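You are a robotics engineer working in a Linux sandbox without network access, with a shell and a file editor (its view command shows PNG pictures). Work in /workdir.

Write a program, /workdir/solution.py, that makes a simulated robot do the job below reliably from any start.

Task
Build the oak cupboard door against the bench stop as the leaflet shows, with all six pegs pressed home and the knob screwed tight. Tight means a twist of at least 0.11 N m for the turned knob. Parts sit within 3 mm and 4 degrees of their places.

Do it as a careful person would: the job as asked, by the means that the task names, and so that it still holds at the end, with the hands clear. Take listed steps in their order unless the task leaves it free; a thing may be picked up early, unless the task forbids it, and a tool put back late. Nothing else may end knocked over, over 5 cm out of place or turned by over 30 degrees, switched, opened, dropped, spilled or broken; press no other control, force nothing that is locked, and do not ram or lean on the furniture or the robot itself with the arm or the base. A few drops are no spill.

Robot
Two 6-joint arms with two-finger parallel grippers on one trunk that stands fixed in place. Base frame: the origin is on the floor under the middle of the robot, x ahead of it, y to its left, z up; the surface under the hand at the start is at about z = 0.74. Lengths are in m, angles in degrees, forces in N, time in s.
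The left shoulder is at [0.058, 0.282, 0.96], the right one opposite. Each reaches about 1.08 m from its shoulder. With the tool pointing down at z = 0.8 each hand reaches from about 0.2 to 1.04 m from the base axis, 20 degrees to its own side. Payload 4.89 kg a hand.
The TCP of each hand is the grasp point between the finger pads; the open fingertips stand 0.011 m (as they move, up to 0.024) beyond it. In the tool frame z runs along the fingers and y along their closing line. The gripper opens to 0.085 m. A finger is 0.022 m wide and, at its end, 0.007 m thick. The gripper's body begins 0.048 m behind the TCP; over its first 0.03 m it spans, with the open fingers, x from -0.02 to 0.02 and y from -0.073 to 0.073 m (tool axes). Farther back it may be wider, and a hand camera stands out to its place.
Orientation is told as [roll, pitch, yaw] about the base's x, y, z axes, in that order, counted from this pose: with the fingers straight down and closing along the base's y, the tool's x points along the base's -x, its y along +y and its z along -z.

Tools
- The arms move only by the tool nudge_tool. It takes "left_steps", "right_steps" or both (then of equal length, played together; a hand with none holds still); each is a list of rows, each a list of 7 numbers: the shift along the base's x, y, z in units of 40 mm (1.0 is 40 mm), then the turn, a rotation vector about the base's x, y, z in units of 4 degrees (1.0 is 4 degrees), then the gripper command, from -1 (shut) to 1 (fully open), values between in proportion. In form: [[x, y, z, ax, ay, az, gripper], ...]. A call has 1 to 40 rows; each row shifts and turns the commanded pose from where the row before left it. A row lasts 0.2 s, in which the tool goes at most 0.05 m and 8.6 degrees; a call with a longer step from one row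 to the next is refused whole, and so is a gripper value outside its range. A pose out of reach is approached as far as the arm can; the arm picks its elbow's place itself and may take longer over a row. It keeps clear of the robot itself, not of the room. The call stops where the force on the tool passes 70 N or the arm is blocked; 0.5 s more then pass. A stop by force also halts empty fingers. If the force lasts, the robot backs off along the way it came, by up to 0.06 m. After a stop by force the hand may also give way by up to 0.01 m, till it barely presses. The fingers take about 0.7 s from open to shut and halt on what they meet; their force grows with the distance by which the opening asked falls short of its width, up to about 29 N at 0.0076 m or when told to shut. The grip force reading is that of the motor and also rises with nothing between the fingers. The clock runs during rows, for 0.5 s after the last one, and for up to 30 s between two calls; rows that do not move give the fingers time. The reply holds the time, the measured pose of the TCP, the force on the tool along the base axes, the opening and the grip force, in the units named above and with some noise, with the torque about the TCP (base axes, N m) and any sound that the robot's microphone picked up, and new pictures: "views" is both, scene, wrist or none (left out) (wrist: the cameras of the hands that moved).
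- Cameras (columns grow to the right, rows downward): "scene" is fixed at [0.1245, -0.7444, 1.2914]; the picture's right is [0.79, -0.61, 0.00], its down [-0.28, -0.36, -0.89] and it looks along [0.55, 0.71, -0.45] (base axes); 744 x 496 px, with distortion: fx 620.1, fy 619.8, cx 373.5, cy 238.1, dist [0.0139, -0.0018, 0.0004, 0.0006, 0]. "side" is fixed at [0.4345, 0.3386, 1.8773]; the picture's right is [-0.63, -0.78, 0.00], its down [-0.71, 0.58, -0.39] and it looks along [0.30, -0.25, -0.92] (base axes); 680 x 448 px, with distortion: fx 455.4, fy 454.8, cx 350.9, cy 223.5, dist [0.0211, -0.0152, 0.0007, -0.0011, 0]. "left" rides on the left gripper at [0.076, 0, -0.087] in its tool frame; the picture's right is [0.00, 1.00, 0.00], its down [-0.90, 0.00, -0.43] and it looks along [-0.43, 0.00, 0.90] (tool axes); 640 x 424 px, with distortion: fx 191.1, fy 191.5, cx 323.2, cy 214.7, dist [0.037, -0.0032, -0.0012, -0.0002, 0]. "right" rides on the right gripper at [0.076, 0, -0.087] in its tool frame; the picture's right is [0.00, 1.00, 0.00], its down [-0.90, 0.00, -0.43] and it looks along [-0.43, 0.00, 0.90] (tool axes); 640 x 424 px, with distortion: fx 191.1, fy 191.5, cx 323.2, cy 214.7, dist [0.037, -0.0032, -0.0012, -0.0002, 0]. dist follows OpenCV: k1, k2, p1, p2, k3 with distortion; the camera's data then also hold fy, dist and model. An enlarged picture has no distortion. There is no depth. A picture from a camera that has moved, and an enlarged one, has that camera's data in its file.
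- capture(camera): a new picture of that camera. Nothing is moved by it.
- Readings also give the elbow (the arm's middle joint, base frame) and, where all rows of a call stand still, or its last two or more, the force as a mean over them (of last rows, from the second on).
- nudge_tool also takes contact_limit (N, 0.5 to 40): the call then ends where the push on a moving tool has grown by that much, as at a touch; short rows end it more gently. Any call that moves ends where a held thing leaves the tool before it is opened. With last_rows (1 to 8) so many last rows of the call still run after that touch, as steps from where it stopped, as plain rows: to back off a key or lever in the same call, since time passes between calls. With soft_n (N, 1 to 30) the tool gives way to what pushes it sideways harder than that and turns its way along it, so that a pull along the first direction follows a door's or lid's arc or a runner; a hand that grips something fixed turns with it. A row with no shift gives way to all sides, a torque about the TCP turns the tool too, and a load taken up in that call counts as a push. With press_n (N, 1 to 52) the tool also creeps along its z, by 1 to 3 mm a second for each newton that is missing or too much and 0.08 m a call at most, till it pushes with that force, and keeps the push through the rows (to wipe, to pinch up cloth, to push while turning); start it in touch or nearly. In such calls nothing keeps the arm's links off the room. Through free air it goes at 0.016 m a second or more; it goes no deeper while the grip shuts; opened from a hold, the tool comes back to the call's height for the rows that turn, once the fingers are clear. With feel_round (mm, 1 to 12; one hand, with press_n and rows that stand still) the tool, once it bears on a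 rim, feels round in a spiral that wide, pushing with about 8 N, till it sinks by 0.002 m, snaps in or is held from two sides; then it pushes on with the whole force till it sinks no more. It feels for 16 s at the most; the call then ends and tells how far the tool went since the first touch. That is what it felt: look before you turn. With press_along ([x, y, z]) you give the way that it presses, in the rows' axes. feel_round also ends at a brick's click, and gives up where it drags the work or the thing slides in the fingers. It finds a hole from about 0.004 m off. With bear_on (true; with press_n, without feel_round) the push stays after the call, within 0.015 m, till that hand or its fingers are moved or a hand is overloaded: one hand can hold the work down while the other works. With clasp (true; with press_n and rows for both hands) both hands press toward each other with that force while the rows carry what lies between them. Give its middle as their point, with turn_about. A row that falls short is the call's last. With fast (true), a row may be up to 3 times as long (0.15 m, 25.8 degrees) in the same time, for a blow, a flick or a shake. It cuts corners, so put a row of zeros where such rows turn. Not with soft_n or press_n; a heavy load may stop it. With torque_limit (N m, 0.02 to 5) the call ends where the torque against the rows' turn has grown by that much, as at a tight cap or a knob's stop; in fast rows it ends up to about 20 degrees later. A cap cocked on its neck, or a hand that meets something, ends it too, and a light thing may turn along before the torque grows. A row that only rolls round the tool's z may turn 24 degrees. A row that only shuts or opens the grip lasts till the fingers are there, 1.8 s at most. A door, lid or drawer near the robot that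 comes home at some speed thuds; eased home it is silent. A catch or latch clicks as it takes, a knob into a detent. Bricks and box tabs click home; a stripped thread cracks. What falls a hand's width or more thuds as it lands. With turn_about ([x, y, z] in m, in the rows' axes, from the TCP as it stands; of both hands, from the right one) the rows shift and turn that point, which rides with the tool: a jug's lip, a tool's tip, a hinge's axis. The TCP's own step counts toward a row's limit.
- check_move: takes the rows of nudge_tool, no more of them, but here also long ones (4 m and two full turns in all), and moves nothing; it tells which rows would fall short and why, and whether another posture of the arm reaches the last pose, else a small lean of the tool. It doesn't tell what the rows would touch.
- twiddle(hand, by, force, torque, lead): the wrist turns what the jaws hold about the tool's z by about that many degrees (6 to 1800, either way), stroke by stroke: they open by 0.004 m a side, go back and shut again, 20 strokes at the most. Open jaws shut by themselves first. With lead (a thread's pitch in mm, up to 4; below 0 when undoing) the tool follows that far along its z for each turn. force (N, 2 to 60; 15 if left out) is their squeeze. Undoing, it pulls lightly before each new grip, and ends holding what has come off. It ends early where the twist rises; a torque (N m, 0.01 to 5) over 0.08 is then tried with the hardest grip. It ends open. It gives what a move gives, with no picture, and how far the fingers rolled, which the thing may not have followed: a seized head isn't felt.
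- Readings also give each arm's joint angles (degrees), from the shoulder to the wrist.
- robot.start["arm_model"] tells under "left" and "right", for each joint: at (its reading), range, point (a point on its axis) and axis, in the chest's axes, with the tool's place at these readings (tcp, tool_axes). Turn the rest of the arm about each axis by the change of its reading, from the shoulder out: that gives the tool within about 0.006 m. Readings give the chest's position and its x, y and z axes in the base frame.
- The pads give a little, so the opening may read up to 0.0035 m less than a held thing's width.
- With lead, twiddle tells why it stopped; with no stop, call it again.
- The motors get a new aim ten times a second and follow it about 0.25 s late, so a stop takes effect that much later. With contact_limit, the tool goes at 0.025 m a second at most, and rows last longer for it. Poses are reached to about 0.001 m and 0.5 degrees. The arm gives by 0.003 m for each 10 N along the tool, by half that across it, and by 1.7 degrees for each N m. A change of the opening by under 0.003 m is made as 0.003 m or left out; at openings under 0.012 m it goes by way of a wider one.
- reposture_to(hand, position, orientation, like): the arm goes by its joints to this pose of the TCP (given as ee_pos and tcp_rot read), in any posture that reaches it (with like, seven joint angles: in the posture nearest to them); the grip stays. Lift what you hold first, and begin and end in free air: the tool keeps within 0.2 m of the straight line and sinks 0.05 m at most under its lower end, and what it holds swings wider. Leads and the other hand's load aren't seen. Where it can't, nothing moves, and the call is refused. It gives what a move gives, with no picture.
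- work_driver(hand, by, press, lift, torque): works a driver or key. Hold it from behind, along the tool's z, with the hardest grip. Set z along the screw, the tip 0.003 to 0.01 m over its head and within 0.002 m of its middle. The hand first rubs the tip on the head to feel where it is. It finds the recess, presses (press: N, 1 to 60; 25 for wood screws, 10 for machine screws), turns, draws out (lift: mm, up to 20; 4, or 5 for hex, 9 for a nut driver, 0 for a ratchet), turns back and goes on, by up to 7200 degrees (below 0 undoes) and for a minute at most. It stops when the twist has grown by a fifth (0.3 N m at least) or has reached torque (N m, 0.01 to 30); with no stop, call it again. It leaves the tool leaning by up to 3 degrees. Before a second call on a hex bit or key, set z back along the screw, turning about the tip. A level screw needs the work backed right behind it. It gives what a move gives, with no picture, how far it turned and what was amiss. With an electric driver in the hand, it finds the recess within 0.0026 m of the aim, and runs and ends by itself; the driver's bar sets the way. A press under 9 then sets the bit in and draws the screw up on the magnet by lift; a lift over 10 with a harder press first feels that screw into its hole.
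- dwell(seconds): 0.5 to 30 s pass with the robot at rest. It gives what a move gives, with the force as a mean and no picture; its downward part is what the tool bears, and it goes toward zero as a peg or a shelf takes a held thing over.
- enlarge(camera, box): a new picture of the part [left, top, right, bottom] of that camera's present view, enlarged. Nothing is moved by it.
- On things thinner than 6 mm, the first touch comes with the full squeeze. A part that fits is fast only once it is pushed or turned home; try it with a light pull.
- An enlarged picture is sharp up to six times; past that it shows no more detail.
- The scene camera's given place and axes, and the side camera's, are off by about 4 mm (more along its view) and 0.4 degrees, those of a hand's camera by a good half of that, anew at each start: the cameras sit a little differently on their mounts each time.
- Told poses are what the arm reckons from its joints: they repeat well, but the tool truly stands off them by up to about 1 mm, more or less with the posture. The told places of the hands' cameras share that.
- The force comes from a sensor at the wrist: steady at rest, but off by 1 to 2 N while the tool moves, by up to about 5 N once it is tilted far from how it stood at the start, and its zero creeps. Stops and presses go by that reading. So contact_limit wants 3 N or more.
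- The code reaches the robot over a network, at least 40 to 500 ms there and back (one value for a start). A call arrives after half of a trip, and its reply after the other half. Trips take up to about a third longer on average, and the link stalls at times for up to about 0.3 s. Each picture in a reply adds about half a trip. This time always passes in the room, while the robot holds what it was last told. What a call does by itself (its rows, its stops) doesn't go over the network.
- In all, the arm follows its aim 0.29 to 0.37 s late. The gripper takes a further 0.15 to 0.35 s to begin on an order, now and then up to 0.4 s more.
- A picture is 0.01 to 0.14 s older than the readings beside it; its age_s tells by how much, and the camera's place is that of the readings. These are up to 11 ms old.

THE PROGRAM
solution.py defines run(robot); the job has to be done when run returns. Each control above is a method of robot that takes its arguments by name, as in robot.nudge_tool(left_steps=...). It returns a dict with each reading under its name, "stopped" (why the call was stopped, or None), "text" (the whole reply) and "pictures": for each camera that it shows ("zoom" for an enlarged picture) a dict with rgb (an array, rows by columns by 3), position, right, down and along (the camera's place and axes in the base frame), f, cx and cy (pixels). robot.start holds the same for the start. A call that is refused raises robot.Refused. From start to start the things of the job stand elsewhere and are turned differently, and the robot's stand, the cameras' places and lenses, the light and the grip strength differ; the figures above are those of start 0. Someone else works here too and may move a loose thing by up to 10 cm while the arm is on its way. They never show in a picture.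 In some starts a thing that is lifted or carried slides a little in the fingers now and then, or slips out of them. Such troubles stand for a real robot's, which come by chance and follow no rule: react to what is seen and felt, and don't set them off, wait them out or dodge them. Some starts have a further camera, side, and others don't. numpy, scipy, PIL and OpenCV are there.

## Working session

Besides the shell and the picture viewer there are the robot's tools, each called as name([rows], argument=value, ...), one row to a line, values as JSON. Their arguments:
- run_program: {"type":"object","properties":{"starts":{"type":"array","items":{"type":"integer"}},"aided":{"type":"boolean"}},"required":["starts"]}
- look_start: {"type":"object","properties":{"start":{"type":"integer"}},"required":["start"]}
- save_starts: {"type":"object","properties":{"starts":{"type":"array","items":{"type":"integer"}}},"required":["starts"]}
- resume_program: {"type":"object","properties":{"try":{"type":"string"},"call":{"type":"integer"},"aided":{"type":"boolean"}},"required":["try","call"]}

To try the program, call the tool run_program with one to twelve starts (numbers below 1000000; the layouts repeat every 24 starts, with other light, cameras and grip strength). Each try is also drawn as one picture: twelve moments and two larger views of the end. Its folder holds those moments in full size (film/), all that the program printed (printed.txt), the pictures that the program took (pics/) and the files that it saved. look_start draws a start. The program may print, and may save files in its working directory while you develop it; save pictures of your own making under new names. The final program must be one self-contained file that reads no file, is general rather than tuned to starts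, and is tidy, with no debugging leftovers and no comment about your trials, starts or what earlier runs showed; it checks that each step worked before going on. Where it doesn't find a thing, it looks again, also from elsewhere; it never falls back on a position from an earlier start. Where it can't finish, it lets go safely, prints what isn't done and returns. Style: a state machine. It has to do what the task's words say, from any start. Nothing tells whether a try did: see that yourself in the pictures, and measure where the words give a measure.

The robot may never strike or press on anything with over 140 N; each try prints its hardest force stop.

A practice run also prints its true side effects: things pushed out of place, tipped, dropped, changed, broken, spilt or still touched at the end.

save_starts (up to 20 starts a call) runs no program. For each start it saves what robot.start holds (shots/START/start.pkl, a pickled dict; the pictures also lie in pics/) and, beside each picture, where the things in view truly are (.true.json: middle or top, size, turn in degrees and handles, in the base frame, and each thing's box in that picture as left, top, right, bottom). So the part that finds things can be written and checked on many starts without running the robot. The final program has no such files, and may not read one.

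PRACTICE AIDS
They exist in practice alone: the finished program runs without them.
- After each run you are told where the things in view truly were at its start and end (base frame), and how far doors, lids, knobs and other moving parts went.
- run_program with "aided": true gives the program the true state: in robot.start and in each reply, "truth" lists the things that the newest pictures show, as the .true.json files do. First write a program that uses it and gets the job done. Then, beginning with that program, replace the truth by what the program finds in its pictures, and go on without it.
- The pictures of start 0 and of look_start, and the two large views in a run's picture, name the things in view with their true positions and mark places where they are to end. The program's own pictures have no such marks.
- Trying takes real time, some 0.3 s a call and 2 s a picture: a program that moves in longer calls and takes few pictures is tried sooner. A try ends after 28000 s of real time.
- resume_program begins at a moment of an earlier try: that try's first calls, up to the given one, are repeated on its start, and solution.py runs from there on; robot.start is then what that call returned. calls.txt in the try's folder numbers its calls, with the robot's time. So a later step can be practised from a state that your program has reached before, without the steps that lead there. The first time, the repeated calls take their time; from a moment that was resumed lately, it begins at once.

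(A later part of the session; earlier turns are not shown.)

View /workdir/runs/035_start58/film.png

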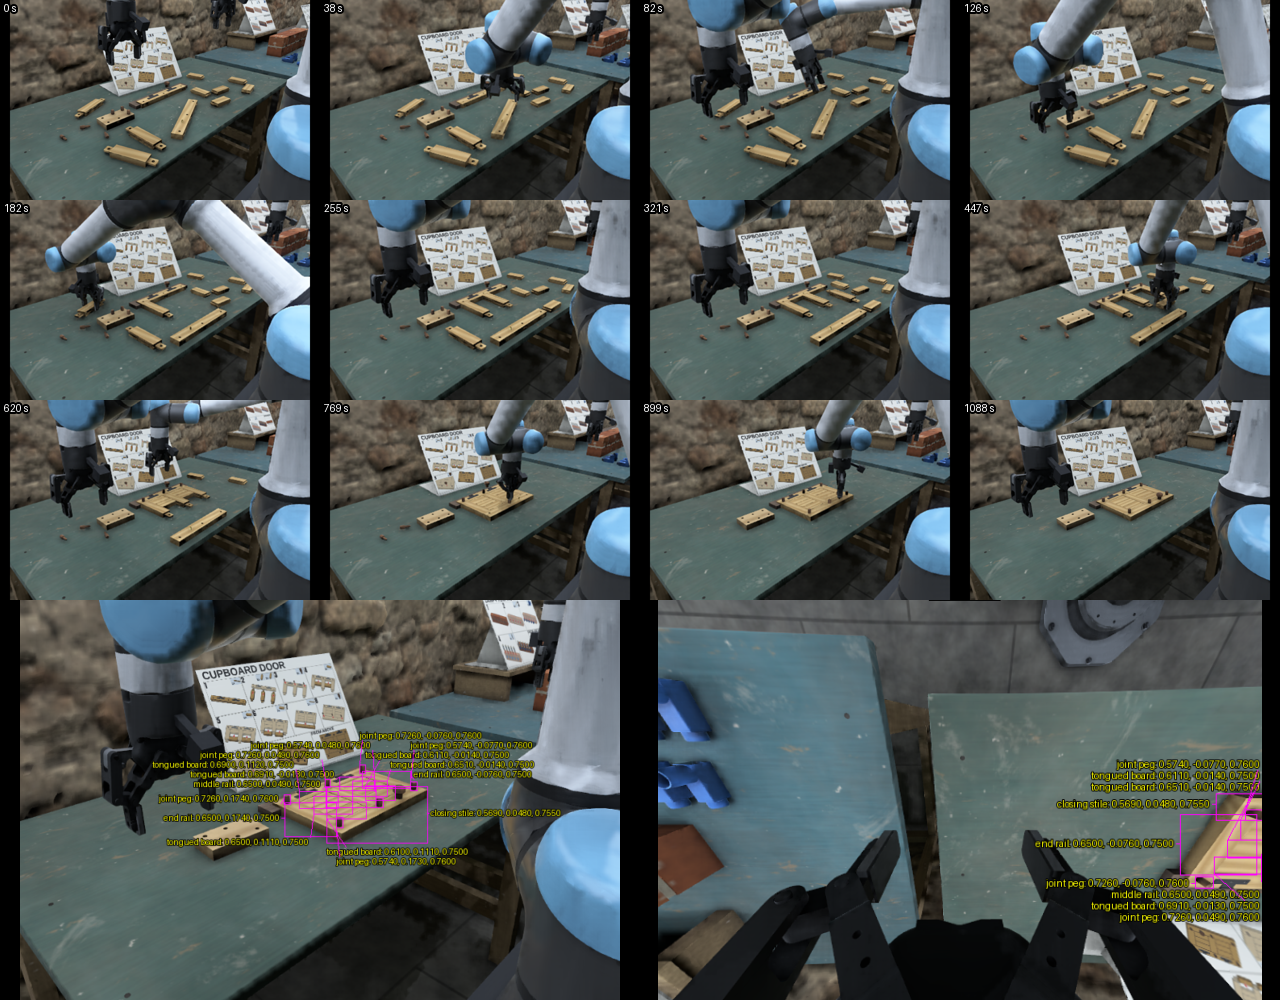

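```bash
cd /workdir; mkdir -p dev/v035; cp dev/[a-g]_*.py dev/v035/; ls runs/035_start58 | head -30; cat dev/why.sh; cat dev/e_plan.py
```

```text
calls.txt
end.pkl
film
film.png
j0064.pkl
j0067.pkl
j0069.pkl
j0071.pkl
j0073.pkl
j0075.pkl
j0077.pkl
j0085.pkl
j0093.pkl
j0101.pkl
j0109.pkl
j0117.pkl
j0125.pkl
j0130.pkl
j0131.pkl
j0150.pkl
j0158.pkl
j0164.pkl
j0168.pkl
j0187.pkl
j0189.pkl
j0191.pkl
j0200.pkl
j0212.pkl
j0216.pkl
j0227.pkl
#!/bin/bash
# usage: why.sh run [lines before] : context of each trouble
W=${W:-210} ./tr.sh $1 | grep -v 'STATE\|^>> found' | grep -v 'door is built' | grep -B${2:-7} '>> !!' | grep -v '^#[0-9]* L n[0-9]* d[^>]*>[^>]*R n' | sed 's/^>> //'


# ------------------------------------------------------------------ planning
HOVER = 0.045               # how far over a grip the hand stops to look
DOOR_DEEP = 0.225           # the room in front of the hinge stile that the work needs
MAKESHIFT = 2.0             # the cost of a grip that will only do for laying a part aside
SHOVE_OFFSETS = (0, -0.007, 0.007, -0.021, 0.021)
SHOVE_ATTITUDES = ((0, 0), (180, 0), (90, 0), (-90, 0), (90, 35), (-90, 35), (180, 30), (180, 45))   # yaw, tilt
ROLL_CONTACTS = ((-0.011, 0), (0.011, 0), *itertools.product((0, -0.005, 0.005), (0, -15, 15)))       # aside, lean

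Grip = collections.namedtuple("Grip", "hand part held aim width gap cost")
Carry = collections.namedtuple("Carry", "grip goal aim cost")
Choice = collections.namedtuple("Choice", "hand aim cost")
Stroke = collections.namedtuple("Stroke", "hand aim end shift cost")


@functools.lru_cache(maxsize=None)
def gripper(gap):
    """Points all over the fingers, and over the rest of the gripper, in the tool frame."""
    tip, half, inner = finger_tip(gap), FINGER_WIDE / 2, gap / 2
    finger = np.r_[cloud((-half, inner, tip - 0.004), (half, inner + FINGER_THICK, tip), 0.006),
                   cloud((-half, inner, tip - 0.037), (half, inner + 0.0135, tip - 0.004), 0.007)]
    link = np.concatenate([
        cloud((-x, y - 0.02, z), (x, y, z), 0.011)
        for x, y, z in np.linspace((0.013, inner + 0.0135, tip - 0.037), (0.02, 0.073, -0.065), 6)])
    body = [cloud(low, high, 0.018) for low, high in (
        ((-0.02, -0.073, -0.1), (0.02, 0.073, -0.065)), ((-0.04, -0.04, -0.2), (0.04, 0.04, -0.1)),
        ((-0.055, -0.02, -0.125), (-0.035, 0.02, -0.085)), ((0.06, -0.016, -0.118), (0.098, 0.016, -0.084)))]
    return np.r_[finger, finger * (1, -1, 1)], np.concatenate([link, link * (1, -1, 1), *body])


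def oak_grips(part):
    """Tool poses across an oak part, with the width gripped and what speaks against each."""
    shape, best = part.shape, {"rail": 0.0, "board": 0.024, "stile": 0.035}[part.kind]
    offsets = {"rail": (0, -0.035, 0.035), "board": (0.024, 0, -0.024), "stile": (0.035, -0.035)}[part.kind]
    depths = (0.018, 0.011) if part.askew else (0.018,)
    for ahead, flip, tilt, depth in itertools.product(offsets, (0, 180), (0, 15, 30, -15), depths):
        point = ahead * heading(flip) + (shape.height - depth + 0.011 * abs(heading(tilt)[1])) * UP
        local = Aim.placing((0, 0, finger_tip(shape.width)), point, flip, tilt)
        yield part.pose @ local.pose, shape.width, abs(ahead - best) + 0.005 * abs(tilt) + 10 * (0.018 - depth)


def turned_grips(part):
    """Tool poses on a peg or the knob, with the width gripped and what speaks against each."""
    shape, axis, knob = part.shape, part.pose[:3, 0], part.kind == "knob"
    if abs(axis[2]) > 0.8:
        tip = (0, 0, finger_tip(shape.width) - (0.008 if knob else 0.004))
        for yaw, tilt in itertools.product(range(0, 360, 20), (0, 20, 35, 45)):
            rise = 0.002 * (tilt > 20)
            yield Aim.placing(tip, part.centre + rise * UP, yaw, tilt).pose, shape.width, 0.005 * tilt
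        return
    floor = part.centre[2] - min(shape.width / 2 - 0.001, 0.011)
    for flip, tilt in itertools.product((0, 180), (-45, -20, 0, 20, 45)):
        yaw = bearing(axis) + flip
        towards_foot = tilt * (1 if flip == 0 else -1) > 0
        back = 0.0035 if towards_foot and abs(tilt) == 45 and not knob else 0.0
        point = np.r_[(part.centre - back * axis)[:2], floor] - 0.006 * np.sign(tilt) * heading(yaw) * (not back)
        aim = Aim.touching(point, shape.width, yaw, tilt)
        yield aim.pose, shape.width, 0.02 * (tilt > 0) + 0.001 * abs(tilt)
        for roll in (-8, 8, -14, 14):
            rolled = Aim.of(part.pose @ frame(axes=turn((roll, 0, 0))) @ inverse(part.pose) @ aim.pose, yaw)
            rise = (shape.width / 2 + 0.01) * abs(heading(roll)[1])
            yield rolled.raised(rise).pose, shape.width, MAKESHIFT + 0.04 * abs(roll) + 0.001 * abs(tilt)
        for shift in (0.007, -0.007, -0.012) if tilt == 0 else ():
            yield aim.moved(shift * axis).pose, shape.width, MAKESHIFT + 20 * abs(shift)
    if not knob:
        middle = part.centre + axis * (shape.crown + shape.foot) / 2
        for flip, tilt, aside in itertools.product((90, -90), (0, 20, 45), (0, -0.007, 0.007)):
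            yaw, width = bearing(axis) + flip, shape.foot - shape.crown
            point = np.r_[middle[:2], floor] + (aside - 0.005 * np.sign(tilt)) * heading(yaw)
            cost = MAKESHIFT + 0.2 + 0.002 * tilt + 20 * abs(aside)
            if tilt < 45 or not aside:
                yield Aim.touching(point, width, yaw, tilt).pose, width, cost


def cheapest(options, surcharge):
    """The option whose cost and surcharge are least together; None if all are endless."""
    best = None
    for option in sorted(options, key=lambda o: o.cost):
        if option.cost >= (best.cost if best else math.inf):
            break
        cost = option.cost + surcharge(option)
        if cost < (best.cost if best else math.inf):
            best = option._replace(cost=cost)
    return best


class Planner:
    """Chooses hands, grips, places and routes that the arms reach without touching anything."""

    def __init__(self, scene, hands):
        self.scene, self.hands = scene, hands
        self.failed = []                    # aims that led to trouble, to be tried last

    def room(self, hand, aim, gap, blocks, load=None):
        """How near the hand, and what it holds, comes to the blocks, the bench or the leaflet."""
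        fingers, body = (apply(aim.pose, points) for points in gripper(round(gap, 3)))
        points = np.r_[fingers, body] if load is None else np.r_[fingers, body, apply(aim.pose, load)]
        leaflet, joints, low = self.scene.leaflet, hand.joints(aim), points[points[:, 2] < BENCH + 0.08]
        rooms = [leaflet.distance(points).min() - 0.008, leaflet.distance(joints).min() - 0.07,
                 body[:, 2].min() - BENCH - 0.005, joints[:, 2].min() - BENCH - 0.1]
        if len(low):
            rooms += [block.distance(low).min() for block in blocks
                      if length(block.pose[:3, 3] - aim.point) < length(block.half) + 0.2]
        return min(rooms)

    def tightness(self, hand, aim, gap, blocks):
        """A cost for little room at an aim and above it; endless where the hand does not fit."""
        room = self.room(hand, aim, gap, blocks)
        if room < 0.0015 or self.room(hand, aim.raised(HOVER), gap, blocks) < 0.003:
            return math.inf
        return 40 * max(0.0, 0.007 - room)

    def strain(self, hand, aim):
        """A cost for an aim near the arm's limits or near an earlier failure; endless out of reach."""
        slack = min(hand.slack(aim), hand.slack(aim.raised(HOVER + 0.01)))
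        if slack < 0 or abs(aim.tilt) > 58:
            return math.inf
        return 4 * max(0.0, 0.025 - slack) + sum(
            0.25 for other, failed in self.failed if other is hand and failed.near(aim, 0.015, 12))

    def effort(self, hand, aim, start):
        """A cost for getting from the start to the aim."""
        if start.near(aim, 0.015, 8):
            return self.strain(hand, aim) - 0.1
        return self.strain(hand, aim) + 0.2 * length(aim.point - start.point) + 3e-4 * abs(aim.yaw - start.yaw)

    def choose(self, options, gap, *without):
        """The best hand and aim among (tool pose, cost) options."""
        blocks, choices = self.scene.blocks(*without), []
        for hand in self.hands:
            start = hand.aim
            for pose, cost in options:
                aim = hand.aim_for(pose)
                choices.append(Choice(hand, aim, cost + self.effort(hand, aim, start)))
        best = cheapest(choices, lambda c: self.tightness(c.hand, c.aim, gap, blocks))
        return best[:2] if best else (None, None)

    def viewpoint(self, eye, targets, yaw=None, hands=None):
        """A hand and an aim with the camera at the eye, best with that yaw, so that the targets
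        are in the picture and the first of them is clear of the fingers."""
        options = []
        for angles in itertools.product((yaw or 0) + np.arange(0, 360, 30), (0, -25, 20)):
            aim = Aim.placing(CAMERA_ON_TOOL[:3, 3], eye, *angles)
            x, y, z = (unit(targets - eye) @ aim.axes).T
            if x[0] > -0.5 * z[0] and all(x < 0.3 * z) and all(abs(y) < 1.2 * z):
                off_yaw = 0 if yaw is None else abs(wrap(aim.yaw - yaw, 180))
                options.append((aim.pose, 0.004 * off_yaw + 0.002 * abs(aim.tilt)))
        planner = Planner(self.scene, hands or self.hands)
        planner.failed = self.failed
        return planner.choose(options, FULL_GAP)

    def grips(self, part):
        """All the grips on the part that fit, the best first."""
        blocks, grips = self.scene.blocks(part), []
        options = list(oak_grips(part) if isinstance(part.shape, Oak) else turned_grips(part))
        for hand in self.hands:
            start = hand.aim
            for pose, width, cost in options:
                aim = hand.aim_for(pose)
                cost += self.effort(hand, aim, start)
                for spare in (0.011, 0.006) if cost < math.inf else ():
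                    tightness = self.tightness(hand, aim, width + spare, blocks)
                    if tightness < math.inf:
                        grips.append(Grip(hand, part, inverse(pose) @ part.pose, aim, width, width + spare,
                                          cost + tightness + 20 * (0.011 - spare)))
        return sorted(grips, key=lambda grip: grip.cost)

    def carry(self, grips, goals, suits=None):
        """The best way to bring a part by one of the grips to one of the goals."""
        options = []
        for grip, goal in itertools.product(grips, goals):
            aim = grip.hand.aim_for(goal @ inverse(grip.held))
            if abs(aim.lean) < 25 + 20 * (goal[2, 2] < 0.9 and grip.part.askew) and (not suits or suits(grip, aim)):
                cost = self.effort(grip.hand, aim, grip.aim) + 0.3 * length(aim.point - grip.aim.point)
                options.append(Carry(grip, goal, aim, grip.cost + cost + 0.003 * abs(aim.lean)))
        blocks = self.scene.blocks(grips[0].part) if grips else []
        return cheapest(options, lambda c: self.tightness(c.grip.hand, c.aim, c.grip.gap, blocks))

    def free_places(self, part, attitudes):
        """Poses in which the part may be laid aside with room all round it, the handiest first."""
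        scene, door = self.scene, self.scene.door
        taken = (scene.heights(part) > 0).astype(np.uint8)
        paint(taken, cells(apply(door, cloud((0.02 - DOOR_DEEP, -0.17, 0), (0, 0.17, 0), math.inf))), 1)
        paint(taken, cells(scene.leaflet.corners), 1)
        edge = scene.from_edge(GRID) + (0.012 if isinstance(part.shape, Oak) else -0.04)
        free = np.minimum(CELL * ndimage.distance_transform_edt(taken == 0), edge).astype(np.float32)
        spots, found = GRID[::10, ::10][free[::10, ::10] > 0.03], []
        detour = length(spots - part.centre[:2]) + 0.7 * length(spots - apply(door, (-0.2, 0, 0))[:2])
        detour += 3 * np.maximum(np.min([length(spots - hand.base[:2]) for hand in self.hands], 0) - 0.75, 0)
        for axes in attitudes:
            points = part.shape.points @ axes.T
            room = sample(free, cells(spots[:, None] + points[None, :, :2])).min(1)
            found += [(cost + 8 * max(0.045 - r, 0), frame((*spot, BENCH - points[:, 2].min()), axes))
                      for spot, cost, r in zip(spots, detour, room) if r > 0.026]
        return [pose for _, pose in sorted(found, key=lambda pair: pair[0])]

    def lay_aside(self, part, grips, useful=lambda: True):
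        """A carry to a free place, if possible to one where the part is then useful."""
        tipped, first = part.shape in ON_EDGE.values(), None
        attitude = turn((0, 90 * (part.kind == "knob" and part.pose[2, 0] < 0.5), 0)) @ turn((40 * tipped, 0, 0))
        poses = self.free_places(part, [turn((0, 0, yaw)) @ attitude for yaw in range(0, 360, 45)]) if grips else []
        for start in range(0, min(len(poses), 1600), 32):
            carry = self.carry(grips[:40], poses[start:start + 32])
            if carry:
                first = first or carry
                with part.supposed_at(carry.goal):
                    if tipped or useful():
                        return carry
        return first

    def put_down(self, grip):
        """An aim that brings a held part to a free place: lying if the grip allows it, else as it is."""
        part = grip.part
        carry = self.lay_aside(part, [grip]) if part.kind == "peg" else None
        places = [] if carry else self.free_places(part, [part.pose[:3, :3]])
        carry = carry or self.carry([grip], places[:200])
        return carry and carry.aim

    def prospect(self, part, shift):
        """A cost for the place to which a shift takes the part; endless if the way there is barred."""
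        scene, points = self.scene, part.points
        rooms = np.min([block.distance(points + np.linspace((0, 0, 0), shift, 7)[:, None]).min(1)
                        for block in (*scene.blocks(part), scene.leaflet)], 0)
        beyond = points.mean(0) + shift + 0.06 * unit(shift)
        if rooms.min() < min(rooms[0], 0.003) - 0.001 or scene.from_edge(beyond) < 0:
            return math.inf
        with part.supposed_at(frame(shift) @ part.pose):
            remote = min(length((part.centre - hand.base)[:2]) for hand in self.hands)
            return (20 * max(0.025 - rooms[-1], 0) + 10 * max(remote - 0.82, 0) + 2 * length(shift)
                    + 2 * (not self.grips(part)))

    def best_stroke(self, strokes, at_start, on_the_way):
        """The best stroke that starts clear of some blocks and stays clear of others."""
        strokes = [s._replace(cost=s.cost + self.strain(s.hand, s.aim) + self.strain(s.hand, s.end)) for s in strokes]
        return cheapest(strokes, lambda s: self.tightness(s.hand, s.aim, 0.0, at_start) + np.mean(
            [self.tightness(s.hand, s.aim.towards(s.end, share), 0.0, on_the_way) for share in np.linspace(0.2, 1, 5)]))

    def roll(self, peg):
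        """A stroke of the shut fingertips over a lying peg's head; the peg rolls half as far."""
        crest, strokes = peg.centre + peg.shape.width / 2 * UP, []
        for way in yaw_of(peg.pose) + np.array([90, -90]):
            ahead = heading(way)
            cost = min(self.prospect(peg, far * ahead) + 10 * far for far in (0.012, 0.025, 0.05))
            for hand, lead, flip, (aside, lean) in itertools.product(
                    self.hands, (-0.004, 0.002, 0.007), (0, 180), ROLL_CONTACTS):
                point = crest + lead * ahead + aside * heading(way + 90)
                aim = hand.aim_for(Aim.touching(point, 0.0, way + flip, 0, lean).pose)
                shift = (FINGER_WIDE / 2 - lead) * ahead
                strokes.append(Stroke(hand, aim, aim.moved(2 * shift), shift,
                                      cost + 10 * (lead + abs(aside)) + 0.005 * abs(lean)))
        return self.best_stroke(strokes, self.scene.blocks(peg), self.scene.blocks(peg))

    def shove(self, part):
        """A stroke of the shut fingertips that pushes the part along the bench, towards the open."""
        points, strokes = part.points, []
        start = np.r_[points.mean(0)[:2], points[:, 2].min() + 0.002]
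        for way, far in itertools.product(range(0, 360, 15), (0.03, 0.08)):
            ahead = heading(way)
            cost = self.prospect(part, far * ahead)
            if cost == math.inf:
                continue
            for hand, aside, (yaw, tilt) in itertools.product(self.hands, SHOVE_OFFSETS, SHOVE_ATTITUDES):
                overhang = np.ptp(points[:, 2]) * math.tan(math.radians(tilt)) * (yaw == 180)
                behind = start - (((start - points) @ ahead).max() + 0.015 + overhang) * ahead
                aim = hand.aim_for(Aim.touching(behind + aside * heading(way + 90), 0.0, way + yaw, tilt).pose)
                strokes.append(Stroke(hand, aim, aim.moved((far + 0.012) * ahead), far * ahead,
                                      cost + 2000 * aside ** 2 + 0.002 * tilt))
        return self.best_stroke(strokes, self.scene.blocks(), self.scene.blocks(part))

    def route(self, hand, goal, gap, part=None, held=None):
        """Aims from where the hand is to the goal: up, over all in the way, and down. A load
        goes over bare bench where it can, so that it lands well if it slips."""
        start, scene = hand.aim, self.scene
        blocks, load = scene.blocks(part), None if part is None else apply(held, part.shape.points)
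        shell = np.concatenate([*gripper(round(gap, 3)), *([] if part is None else [load])])
        least_slack = min(hand.slack(start), hand.slack(goal), 0.001) - 0.004

        def lifted(aim, height):
            return aim.raised(max(BENCH + height - apply(aim.pose, shell)[:, 2].min(), 0))

        def clear(a, b):
            count = math.ceil(max(length(b.point - a.point) / 0.015, length(b.angles - a.angles) / 6, 1))
            between = [a.towards(b, k / count) for k in range(count + 1)]
            return (all(hand.slack(aim) > least_slack for aim in between)
                    and all(self.room(hand, aim, gap, blocks, load) > 0.0025 for aim in between))

        vias = np.r_[[(start.point[:2] + goal.point[:2]) / 2], GRID[60:340:20, 150:-150:20].reshape(-1, 2)]
        legs = [np.linspace(end.point[:2], vias, 20, axis=1) for end in (start, goal)]
        risk = np.zeros(GRID.shape[:2], np.float32)
        if part is not None:
            risk += (scene.heights(part) > 0) + 2.0 * (scene.from_edge(GRID) < 0.03)
            paint(risk, cells(apply(scene.door, cloud((0.03, -0.2, 0), (0.2, 0.2, 0), math.inf))), 3)
            risk = cv2.blur(risk, (25, 25))
        costs = sum(length(leg[:, -1] - leg[:, 0]) * (1 + 5 * sample(risk, cells(leg)).mean(1)) for leg in legs)
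        costs[0] -= 0.03
        for k in np.argsort(costs)[:80]:
            for height in (0.055, 0.1) if part is None else (0.034, 0.05, 0.08):
                up, down = lifted(start, height), lifted(goal, height)
                before, after = (length(end.point[:2] - vias[k]) for end in (start, goal))
                via = up.towards(down, before / (before + after + 1e-9))
                via = lifted(Aim((*vias[k], via.point[2]), *via.angles), height)
                path = [up, down] if k == 0 else [up, via, down]
                if all(clear(a, b) for a, b in zip(path, path[1:])):
                    return [*path, goal] if down.point[2] > goal.point[2] + 1e-6 else path
        raise Trouble(f"no free route for the {hand.name} hand")
```

```bash
cd /workdir/dev; cat tr.sh; ./why.sh 035_start55 14 | cut -c1-220 | tail -45
```

```text
#!/bin/bash
# usage: tr.sh rundir [from] [to]
grep -v ' enlarge ' /workdir/runs/$1/trace.txt | sed -e 's/nudge_tool //; s/{} //; s/ || stopped in row.*(\([0-9.]*s\))/ (\1)/; s/STOP stopped in row \([0-9]*\) ([a-z]* hand): the force on the tool changed by as much as was asked; the commanded pose now lies on the row.s line, as far along as the tool got/TOUCH/; s/, /,/g; s/ T\[[^]]*\]//; s/ ([0-9.]*s)$//; s/.contact_limit.: /cl/' | awk -v a=${2:-0} -v b=${3:-99999} '/^#/{n=substr($1,2)+0} n>=a&&n<=b' | cut -c1-${W:-260}
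reach rail left (650.1 172.9 0.0 y0.2 p-0 r0) aim [0.0,0.0,0.0] gap 0.051 cost -0.10 
fit rail v 86 (650.0 172.9 0.0 y0.2 p-0 r0) d [-0.1,-0.0,0.0] b1.00 h0.83 l1.00 r0.93
#87 {cl4} L n1 d[-0.1,-0.1,0.1] g0.20 -> [0.65,0.1729,0.7636] [0.2,-0.4,-0.2] F[0.5,-0.3,-0.4] gap 0.0513 t=168.5
#88 L n1 d[0.0,0.0,0.0] g-1.00 -> [0.65,0.1729,0.7637] [0.1,-0.4,-0.2] F[0.7,-0.3,0.0] gap 0.0399 t=170.0
#89 L n3 d[0.2,0.2,0.3] g-1.00 -> [0.6499,0.1737,0.7639] [0.0,-0.2,0.2] F[0.1,-0.3,0.0] gap 0.0399 t=171.6
#90 {cl10} L n4 d[53.4,-0.2,0.0] g-1.00 -> [0.7003,0.1735,0.7638] [0.0,-0.2,0.2] F[-0.3,-0.2,-0.3] gap 0.0399 t=175.0 TOUCH
#91 L n1 d[0.0,0.0,0.0] g0.20 -> [0.7004,0.1735,0.7638] [0.0,-0.2,0.2] F[0.1,-0.3,-0.4] gap 0.0513 t=176.6
#92 L n8 d[50.1,-75.3,108.7] g1.00 -> [0.7504,0.0972,0.8728] [0.1,0.2,-0.2] F[0.3,-0.1,-0.2] gap 0.0852 t=179.1
fit stile v 93 (780.5 48.2 0.0 y-90.0 p-0 r0) d [0.4,-0.0,0.0] b1.00 f1.00 h1.00 l0.86 r1.00
fit rail v 93 (700.2 172.9 0.0 y0.2 p-0 r0) d [-0.0,-0.6,0.0] b1.00 h0.71 l1.00 r0.42
lay board left (717.8 1.9 0.0 y88.3 p-0 r0) aim [-92.0,-15.0,0.0] gap 0.051 cost 0.35 to (780.0 -170.0 0.0 y0.0 p-0 r0) [-180.0,-15.0,0.0]
reach board left (717.8 1.9 0.0 y88.3 p-0 r0) aim [-92.0,-15.0,0.0] gap 0.051 cost 0.25 
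#94 L n18 d[-33.5,-125.7,-61.8] g0.20 -> [0.7173,-0.0281,0.81] [0.0,15.0,-91.6] F[0.0,-0.3,0.2] gap 0.0513 t=185.2
fit board v 95 (717.8 1.9 0.0 y88.3 p-0 r0) d [0.0,0.0,0.0] b0.00 f0.00 l0.03 r0.00
!! the rails in the hinge stile: the board is not where it was
--
#130 {cl4} L n2 d[0.0,0.1,-34.0] g-1.00 -> [0.6509,-0.0772,0.7637] [0.1,0.0,-179.9] F[0.2,0.1,-0.7] gap 0.0399 t=258.9 TOUCH
#131 L n1 d[0.0,0.0,0.0] g0.20 -> [0.651,-0.0772,0.7637] [0.2,0.0,-179.9] F[0.6,0.0,0.2] gap 0.0513 t=260.4
fit rail v 132 (651.5 -77.9 0.0 y179.9 p-0 r0) d [0.7,-0.7,0.0] b1.00 h0.75 l1.00 r1.00
reach rail left (651.5 -77.9 0.0 y179.9 p-0 r0) aim [-180.0,0.0,0.0] gap 0.051 cost -0.10 
fit rail v 133 (651.6 -77.9 0.0 y179.9 p-0 r0) d [0.0,0.0,0.0] b1.00 h0.88 l1.00 r0.93
#134 {cl4} L n1 d[0.6,-0.7,-0.0] g0.20 -> [0.651,-0.0771,0.7636] [-0.3,-0.2,179.6] F[0.5,-0.2,0.1] gap 0.0513 t=262.8
#135 L n1 d[0.0,0.0,0.0] g-1.00 -> [0.6514,-0.0777,0.7636] [-0.3,-0.2,179.6] F[0.7,-0.2,-0.1] gap 0.0399 t=265.2
#136 L n3 d[-0.1,0.6,0.3] g-1.00 -> [0.6514,-0.0775,0.7639] [0.1,0.0,-179.9] F[0.5,-0.2,0.1] gap 0.0399 t=266.7
#137 {cl10} L n4 d[52.5,0.2,-0.0] g-1.00 -> [0.6993,-0.0769,0.7639] [0.1,-0.1,-180.0] F[-1.5,0.0,0.3] gap 0.0399 t=269.9 TOUCH
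#138 L n1 d[0.0,0.0,0.0] g0.20 -> [0.6992,-0.0769,0.7639] [0.1,-0.1,-179.9] F[0.2,-0.4,-0.3] gap 0.0513 t=271.5
#139 L n9 d[-56.3,74.9,84.6] g1.00 -> [0.6427,-0.0023,0.8489] [-0.3,25.1,179.8] F[0.3,0.1,-0.4] gap 0.0852 t=274.3
fit stile v 140 (780.5 48.0 0.0 y-89.9 p-0 r0) d [-0.2,-0.0,0.0] b1.00 f1.00 h1.00 l0.84 r0.96
fit rail v 140 (699.7 172.8 0.0 y0.2 p-0 r0) d [0.3,0.4,0.0] h0.83 l1.00 r1.00
fit rail v 140 (696.0 -77.3 0.0 y-180.0 p-0 r0) d [-3.5,-0.4,0.0] f0.00 h0.43 l1.00 r1.00
!! the rails in the hinge stile: the rail is not home
```

```bash
cd /workdir/runs; for d in 035_start*; do echo -n "$d: "; grep -c twiddle $d/calls.txt; done; grep -n "twiddle" 035_start55/trace.txt | cut -c1-700 | tail -3; cat ../dev/devlog.py | sed -n 1,60p
```

```text
035_start48: 3
035_start49: 3
035_start50: 3
035_start51: 3
035_start52: 3
035_start53: 3
035_start55: 3
035_start56: 3
035_start58: 3
035_start59: 3
035_start60: 3
035_start61: 3
780:#491 twiddle {'hand': 'right', 'by': 1800, 'force': 15, 'torque': 0.18, 'lead': 1.0} -> [0.6184, -0.011, 0.8008] [0.5, 0.0, -130.4] F[-0.3, 0.3, -0.4] T[-0.05, -0.05, -0.01] gap 0.0408 t=1111.3 || fingers rolled: 890.0 / strokes: 6 (123.9s)
787:#495 twiddle {'hand': 'right', 'by': 1800, 'force': 15, 'torque': 0.18, 'lead': 1.0} -> [0.618, -0.0102, 0.7987] [-0.2, 0.6, -130.0] F[-0.6, 0.3, -0.5] T[-0.05, -0.08, -0.02] gap 0.0399 t=1182.0 || fingers rolled: 910.0 / strokes: 6 (114.6s)
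794:#499 twiddle {'hand': 'right', 'by': 1800, 'force': 15, 'torque': 0.18, 'lead': 1.0} -> [0.6193, -0.01, 0.7977] [-0.6, -0.2, 10.5] F[-0.2, 0.9, -1.1] T[-0.15, -0.03, -0.01] gap 0.0408 t=1224.3 STOP the twist at the wrist rose to the torque asked for || fingers rolled: 216.0 / strokes: 4 / stopped: the twist at the wrist rose to the torque asked for (78.2s)

# ---- dev only
import pickle as _pk, time as _tm, traceback as _tb, os as _os
class _Logged:
    def __init__(s, robot):
        s._r = robot; s.start = robot.start; s.Refused = robot.Refused; s.n = 0; s.f = open('trace.txt', 'w'); s.t0 = _tm.time()
    def __getattr__(s, name):
        fn = getattr(s._r, name)
        def call(**kw):
            t = _tm.time(); r = fn(**kw); s.n += 1
            o = {k: v for k, v in kw.items() if not k.endswith('_steps') and k != 'views'}
            line = f'#{s.n} {name} {o}'
            for h in ('left', 'right'):
                if h + '_steps' in kw or kw.get('hand') == h:
                    if h + '_steps' in kw:
                        a = np.array(kw[h + '_steps']); line += f' {h[0].upper()} n{len(a)} d{np.round(a[:, :3].sum(0) * 40, 1).tolist()} g{a[-1, 6]:.2f}'
                    line += f" -> {r[h + '_ee_pos']} {r[h + '_tcp_rot']} F{r[h + '_wrist_force']} T{r[h + '_ft_torque']} gap {r[h + '_finger_gap']}"
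            if 'time' in r: line += f" t={r['time']}"
            if r.get('stopped'): line += f" STOP {r['stopped']}"
            extra = [l for l in r['text'].split('\n') if not l.startswith(('time', 'left_', 'right_', 'chest', 'left joints', 'right joints', 'stopped in row')) and 'times; it has' not in l and 'stops so far' not in l]
            if extra: line += ' || ' + ' / '.join(extra)
            s.f.write(line + f' ({_tm.time() - t:.1f}s)\n'); s.f.flush()
            return r
        return call
_run = run
_print = print
_L = [None]
def log(*a):
    _L[0].f.write('>> ' + ' '.join(str(x) for x in a) + '\n'); _L[0].f.flush()
def _show(p):
    return f'({p[0,3]*1000:.1f} {p[1,3]*1000:.1f} {(p[2,3]-BENCH)*1000:.1f} y{yaw_of(p):.1f} p{-math.degrees(math.asin(np.clip(p[2,0],-1,1))):.0f} r{math.degrees(math.asin(np.clip(p[2,1],-1,1))):.0f})'
def _hooks(job_box):
    global print
    def print(*a):
        _print(*a); log('!!', *a)
    enlarge = Hand.enlarge
    def enl(h, part):
        v = enlarge(h, part); v.n = _L[0].n
        _pk.dump(dict(png=cv2.imencode('.jpg', v.rgb, [cv2.IMWRITE_JPEG_QUALITY, 98, cv2.IMWRITE_JPEG_SAMPLING_FACTOR, cv2.IMWRITE_JPEG_SAMPLING_FACTOR_444])[1], f=v.f, centre=v.centre, told=v.told, told_tool=v.told_tool, gap=v.gap, hand=h.name), open(f'v{v.n:04d}.pkl', 'wb'))
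        return v
    Hand.enlarge = enl
    init = Fit.__init__; fits = []; quiet = [False]
    def fit(s, views, shape, pose, *a, **k):
        init(s, views, shape, pose, *a, **k)
        if not quiet[0]:
            kind = next((n for D in (SHAPES, IN_HAND, {'peg': PEG_HEAD}) for n, sh in D.items() if sh.points is shape.points), 'edge')
            fits.append((tuple(v.n for v in views), kind, pose, s.pose))
            log('fit', kind, 'v', views[0].n, _show(s.pose), 'd', np.round((s.pose - pose)[:3, 3] * 1000, 1).tolist(), ' '.join(f'{n[0]}{s.share(n):.2f}' for n in np.unique(s.names)))
    Fit.__init__ = fit
    find_all = Survey.find_all; weigh = Survey.weigh; accept = Survey.accept; sc = []
    def wg(s, part, *a, **k):
        quiet[0] = True
        r = weigh(s, part, *a, **k); quiet[0] = False; part.score = r; return r
    Survey.weigh = wg
    def fa(s, lost):
        job_box[0].dump(f's{s.views[0].n:04d}'); t = _tm.time(); find_all(s, lost)
        log('found', f'{_tm.time()-t:.1f}s', ' '.join(f'{p.kind}{_show(p.pose)}{getattr(p,"score",0):.2f}' for p in s.scene.parts if not p.fitted), 'missing', dict(s.scene.missing()))
    Survey.find_all = fa
    def dump(job, name):
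        sc = job.scene; shp = lambda p: None if p.shape is SHAPES[p.kind] else 'edge'
```

```bash
cd /workdir/runs; for d in 035_start*; do echo -n "$d: "; grep " twiddle " $d/trace.txt | sed 's/.*fingers rolled: \([0-9.-]*\).*strokes: \([0-9]*\)\(.*\)(.*/\1\3/' | tr '\n' ' '; echo; done; grep -h "cl.*35\|contact_limit': 35" 035_start*/trace.txt | sed 's/.* F\(\[[^]]*\]\).*/\1/' | head -20
```

```text
035_start48: 890.0  910.0  217.0 / stopped: the twist at the wrist rose to the torque asked for  
035_start49: 890.0  910.0  211.0 / stopped: the twist at the wrist rose to the torque asked for  
035_start50: 890.0  910.0  215.0 / stopped: the twist at the wrist rose to the torque asked for  
035_start51: 900.0  900.0  204.0 / stopped: the twist at the wrist rose to the torque asked for  
035_start52: 890.0  910.0  211.0 / stopped: the twist at the wrist rose to the torque asked for  
035_start53: 890.0  910.0  214.0 / stopped: the twist at the wrist rose to the torque asked for  
035_start55: 890.0  910.0  216.0 / stopped: the twist at the wrist rose to the torque asked for  
035_start56: 890.0  910.0  217.0 / stopped: the twist at the wrist rose to the torque asked for  
035_start58: 980.0  900.0  126.0 / stopped: the twist at the wrist rose to the torque asked for  
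035_start59: 890.0  910.0  213.0 / stopped: the twist at the wrist rose to the torque asked for  
035_start60: 890.0  910.0  216.0 / stopped: the twist at the wrist rose to the torque asked for  
035_start61: 900.0  900.0  203.0 / stopped: the twist at the wrist rose to the torque asked for  
[-3.5, -0.8, 14.8]
[1.1, 2.4, 15.9]
[-2.2, -0.5, 15.3]
[-1.1, -1.3, 15.2]
[-1.7, -1.3, 18.5]
[-3.4, -1.4, 15.2]
[0.6, -1.7, 13.9]
[-1.3, -0.5, 13.8]
[-0.8, 0.5, 17.2]
[2.6, -2.3, 17.1]
[0.1, -1.7, 19.3]
[0.0, -2.4, 16.0]
[0.3, 0.2, 17.2]
[1.3, -1.5, 15.1]
[-2.2, 0.5, 17.7]
[-3.8, -1.2, 19.8]
[-0.8, -2.0, 20.1]
[-4.3, -2.1, 17.5]
[3.4, -0.9, 12.5]
[-1.5, -0.7, 14.5]
```

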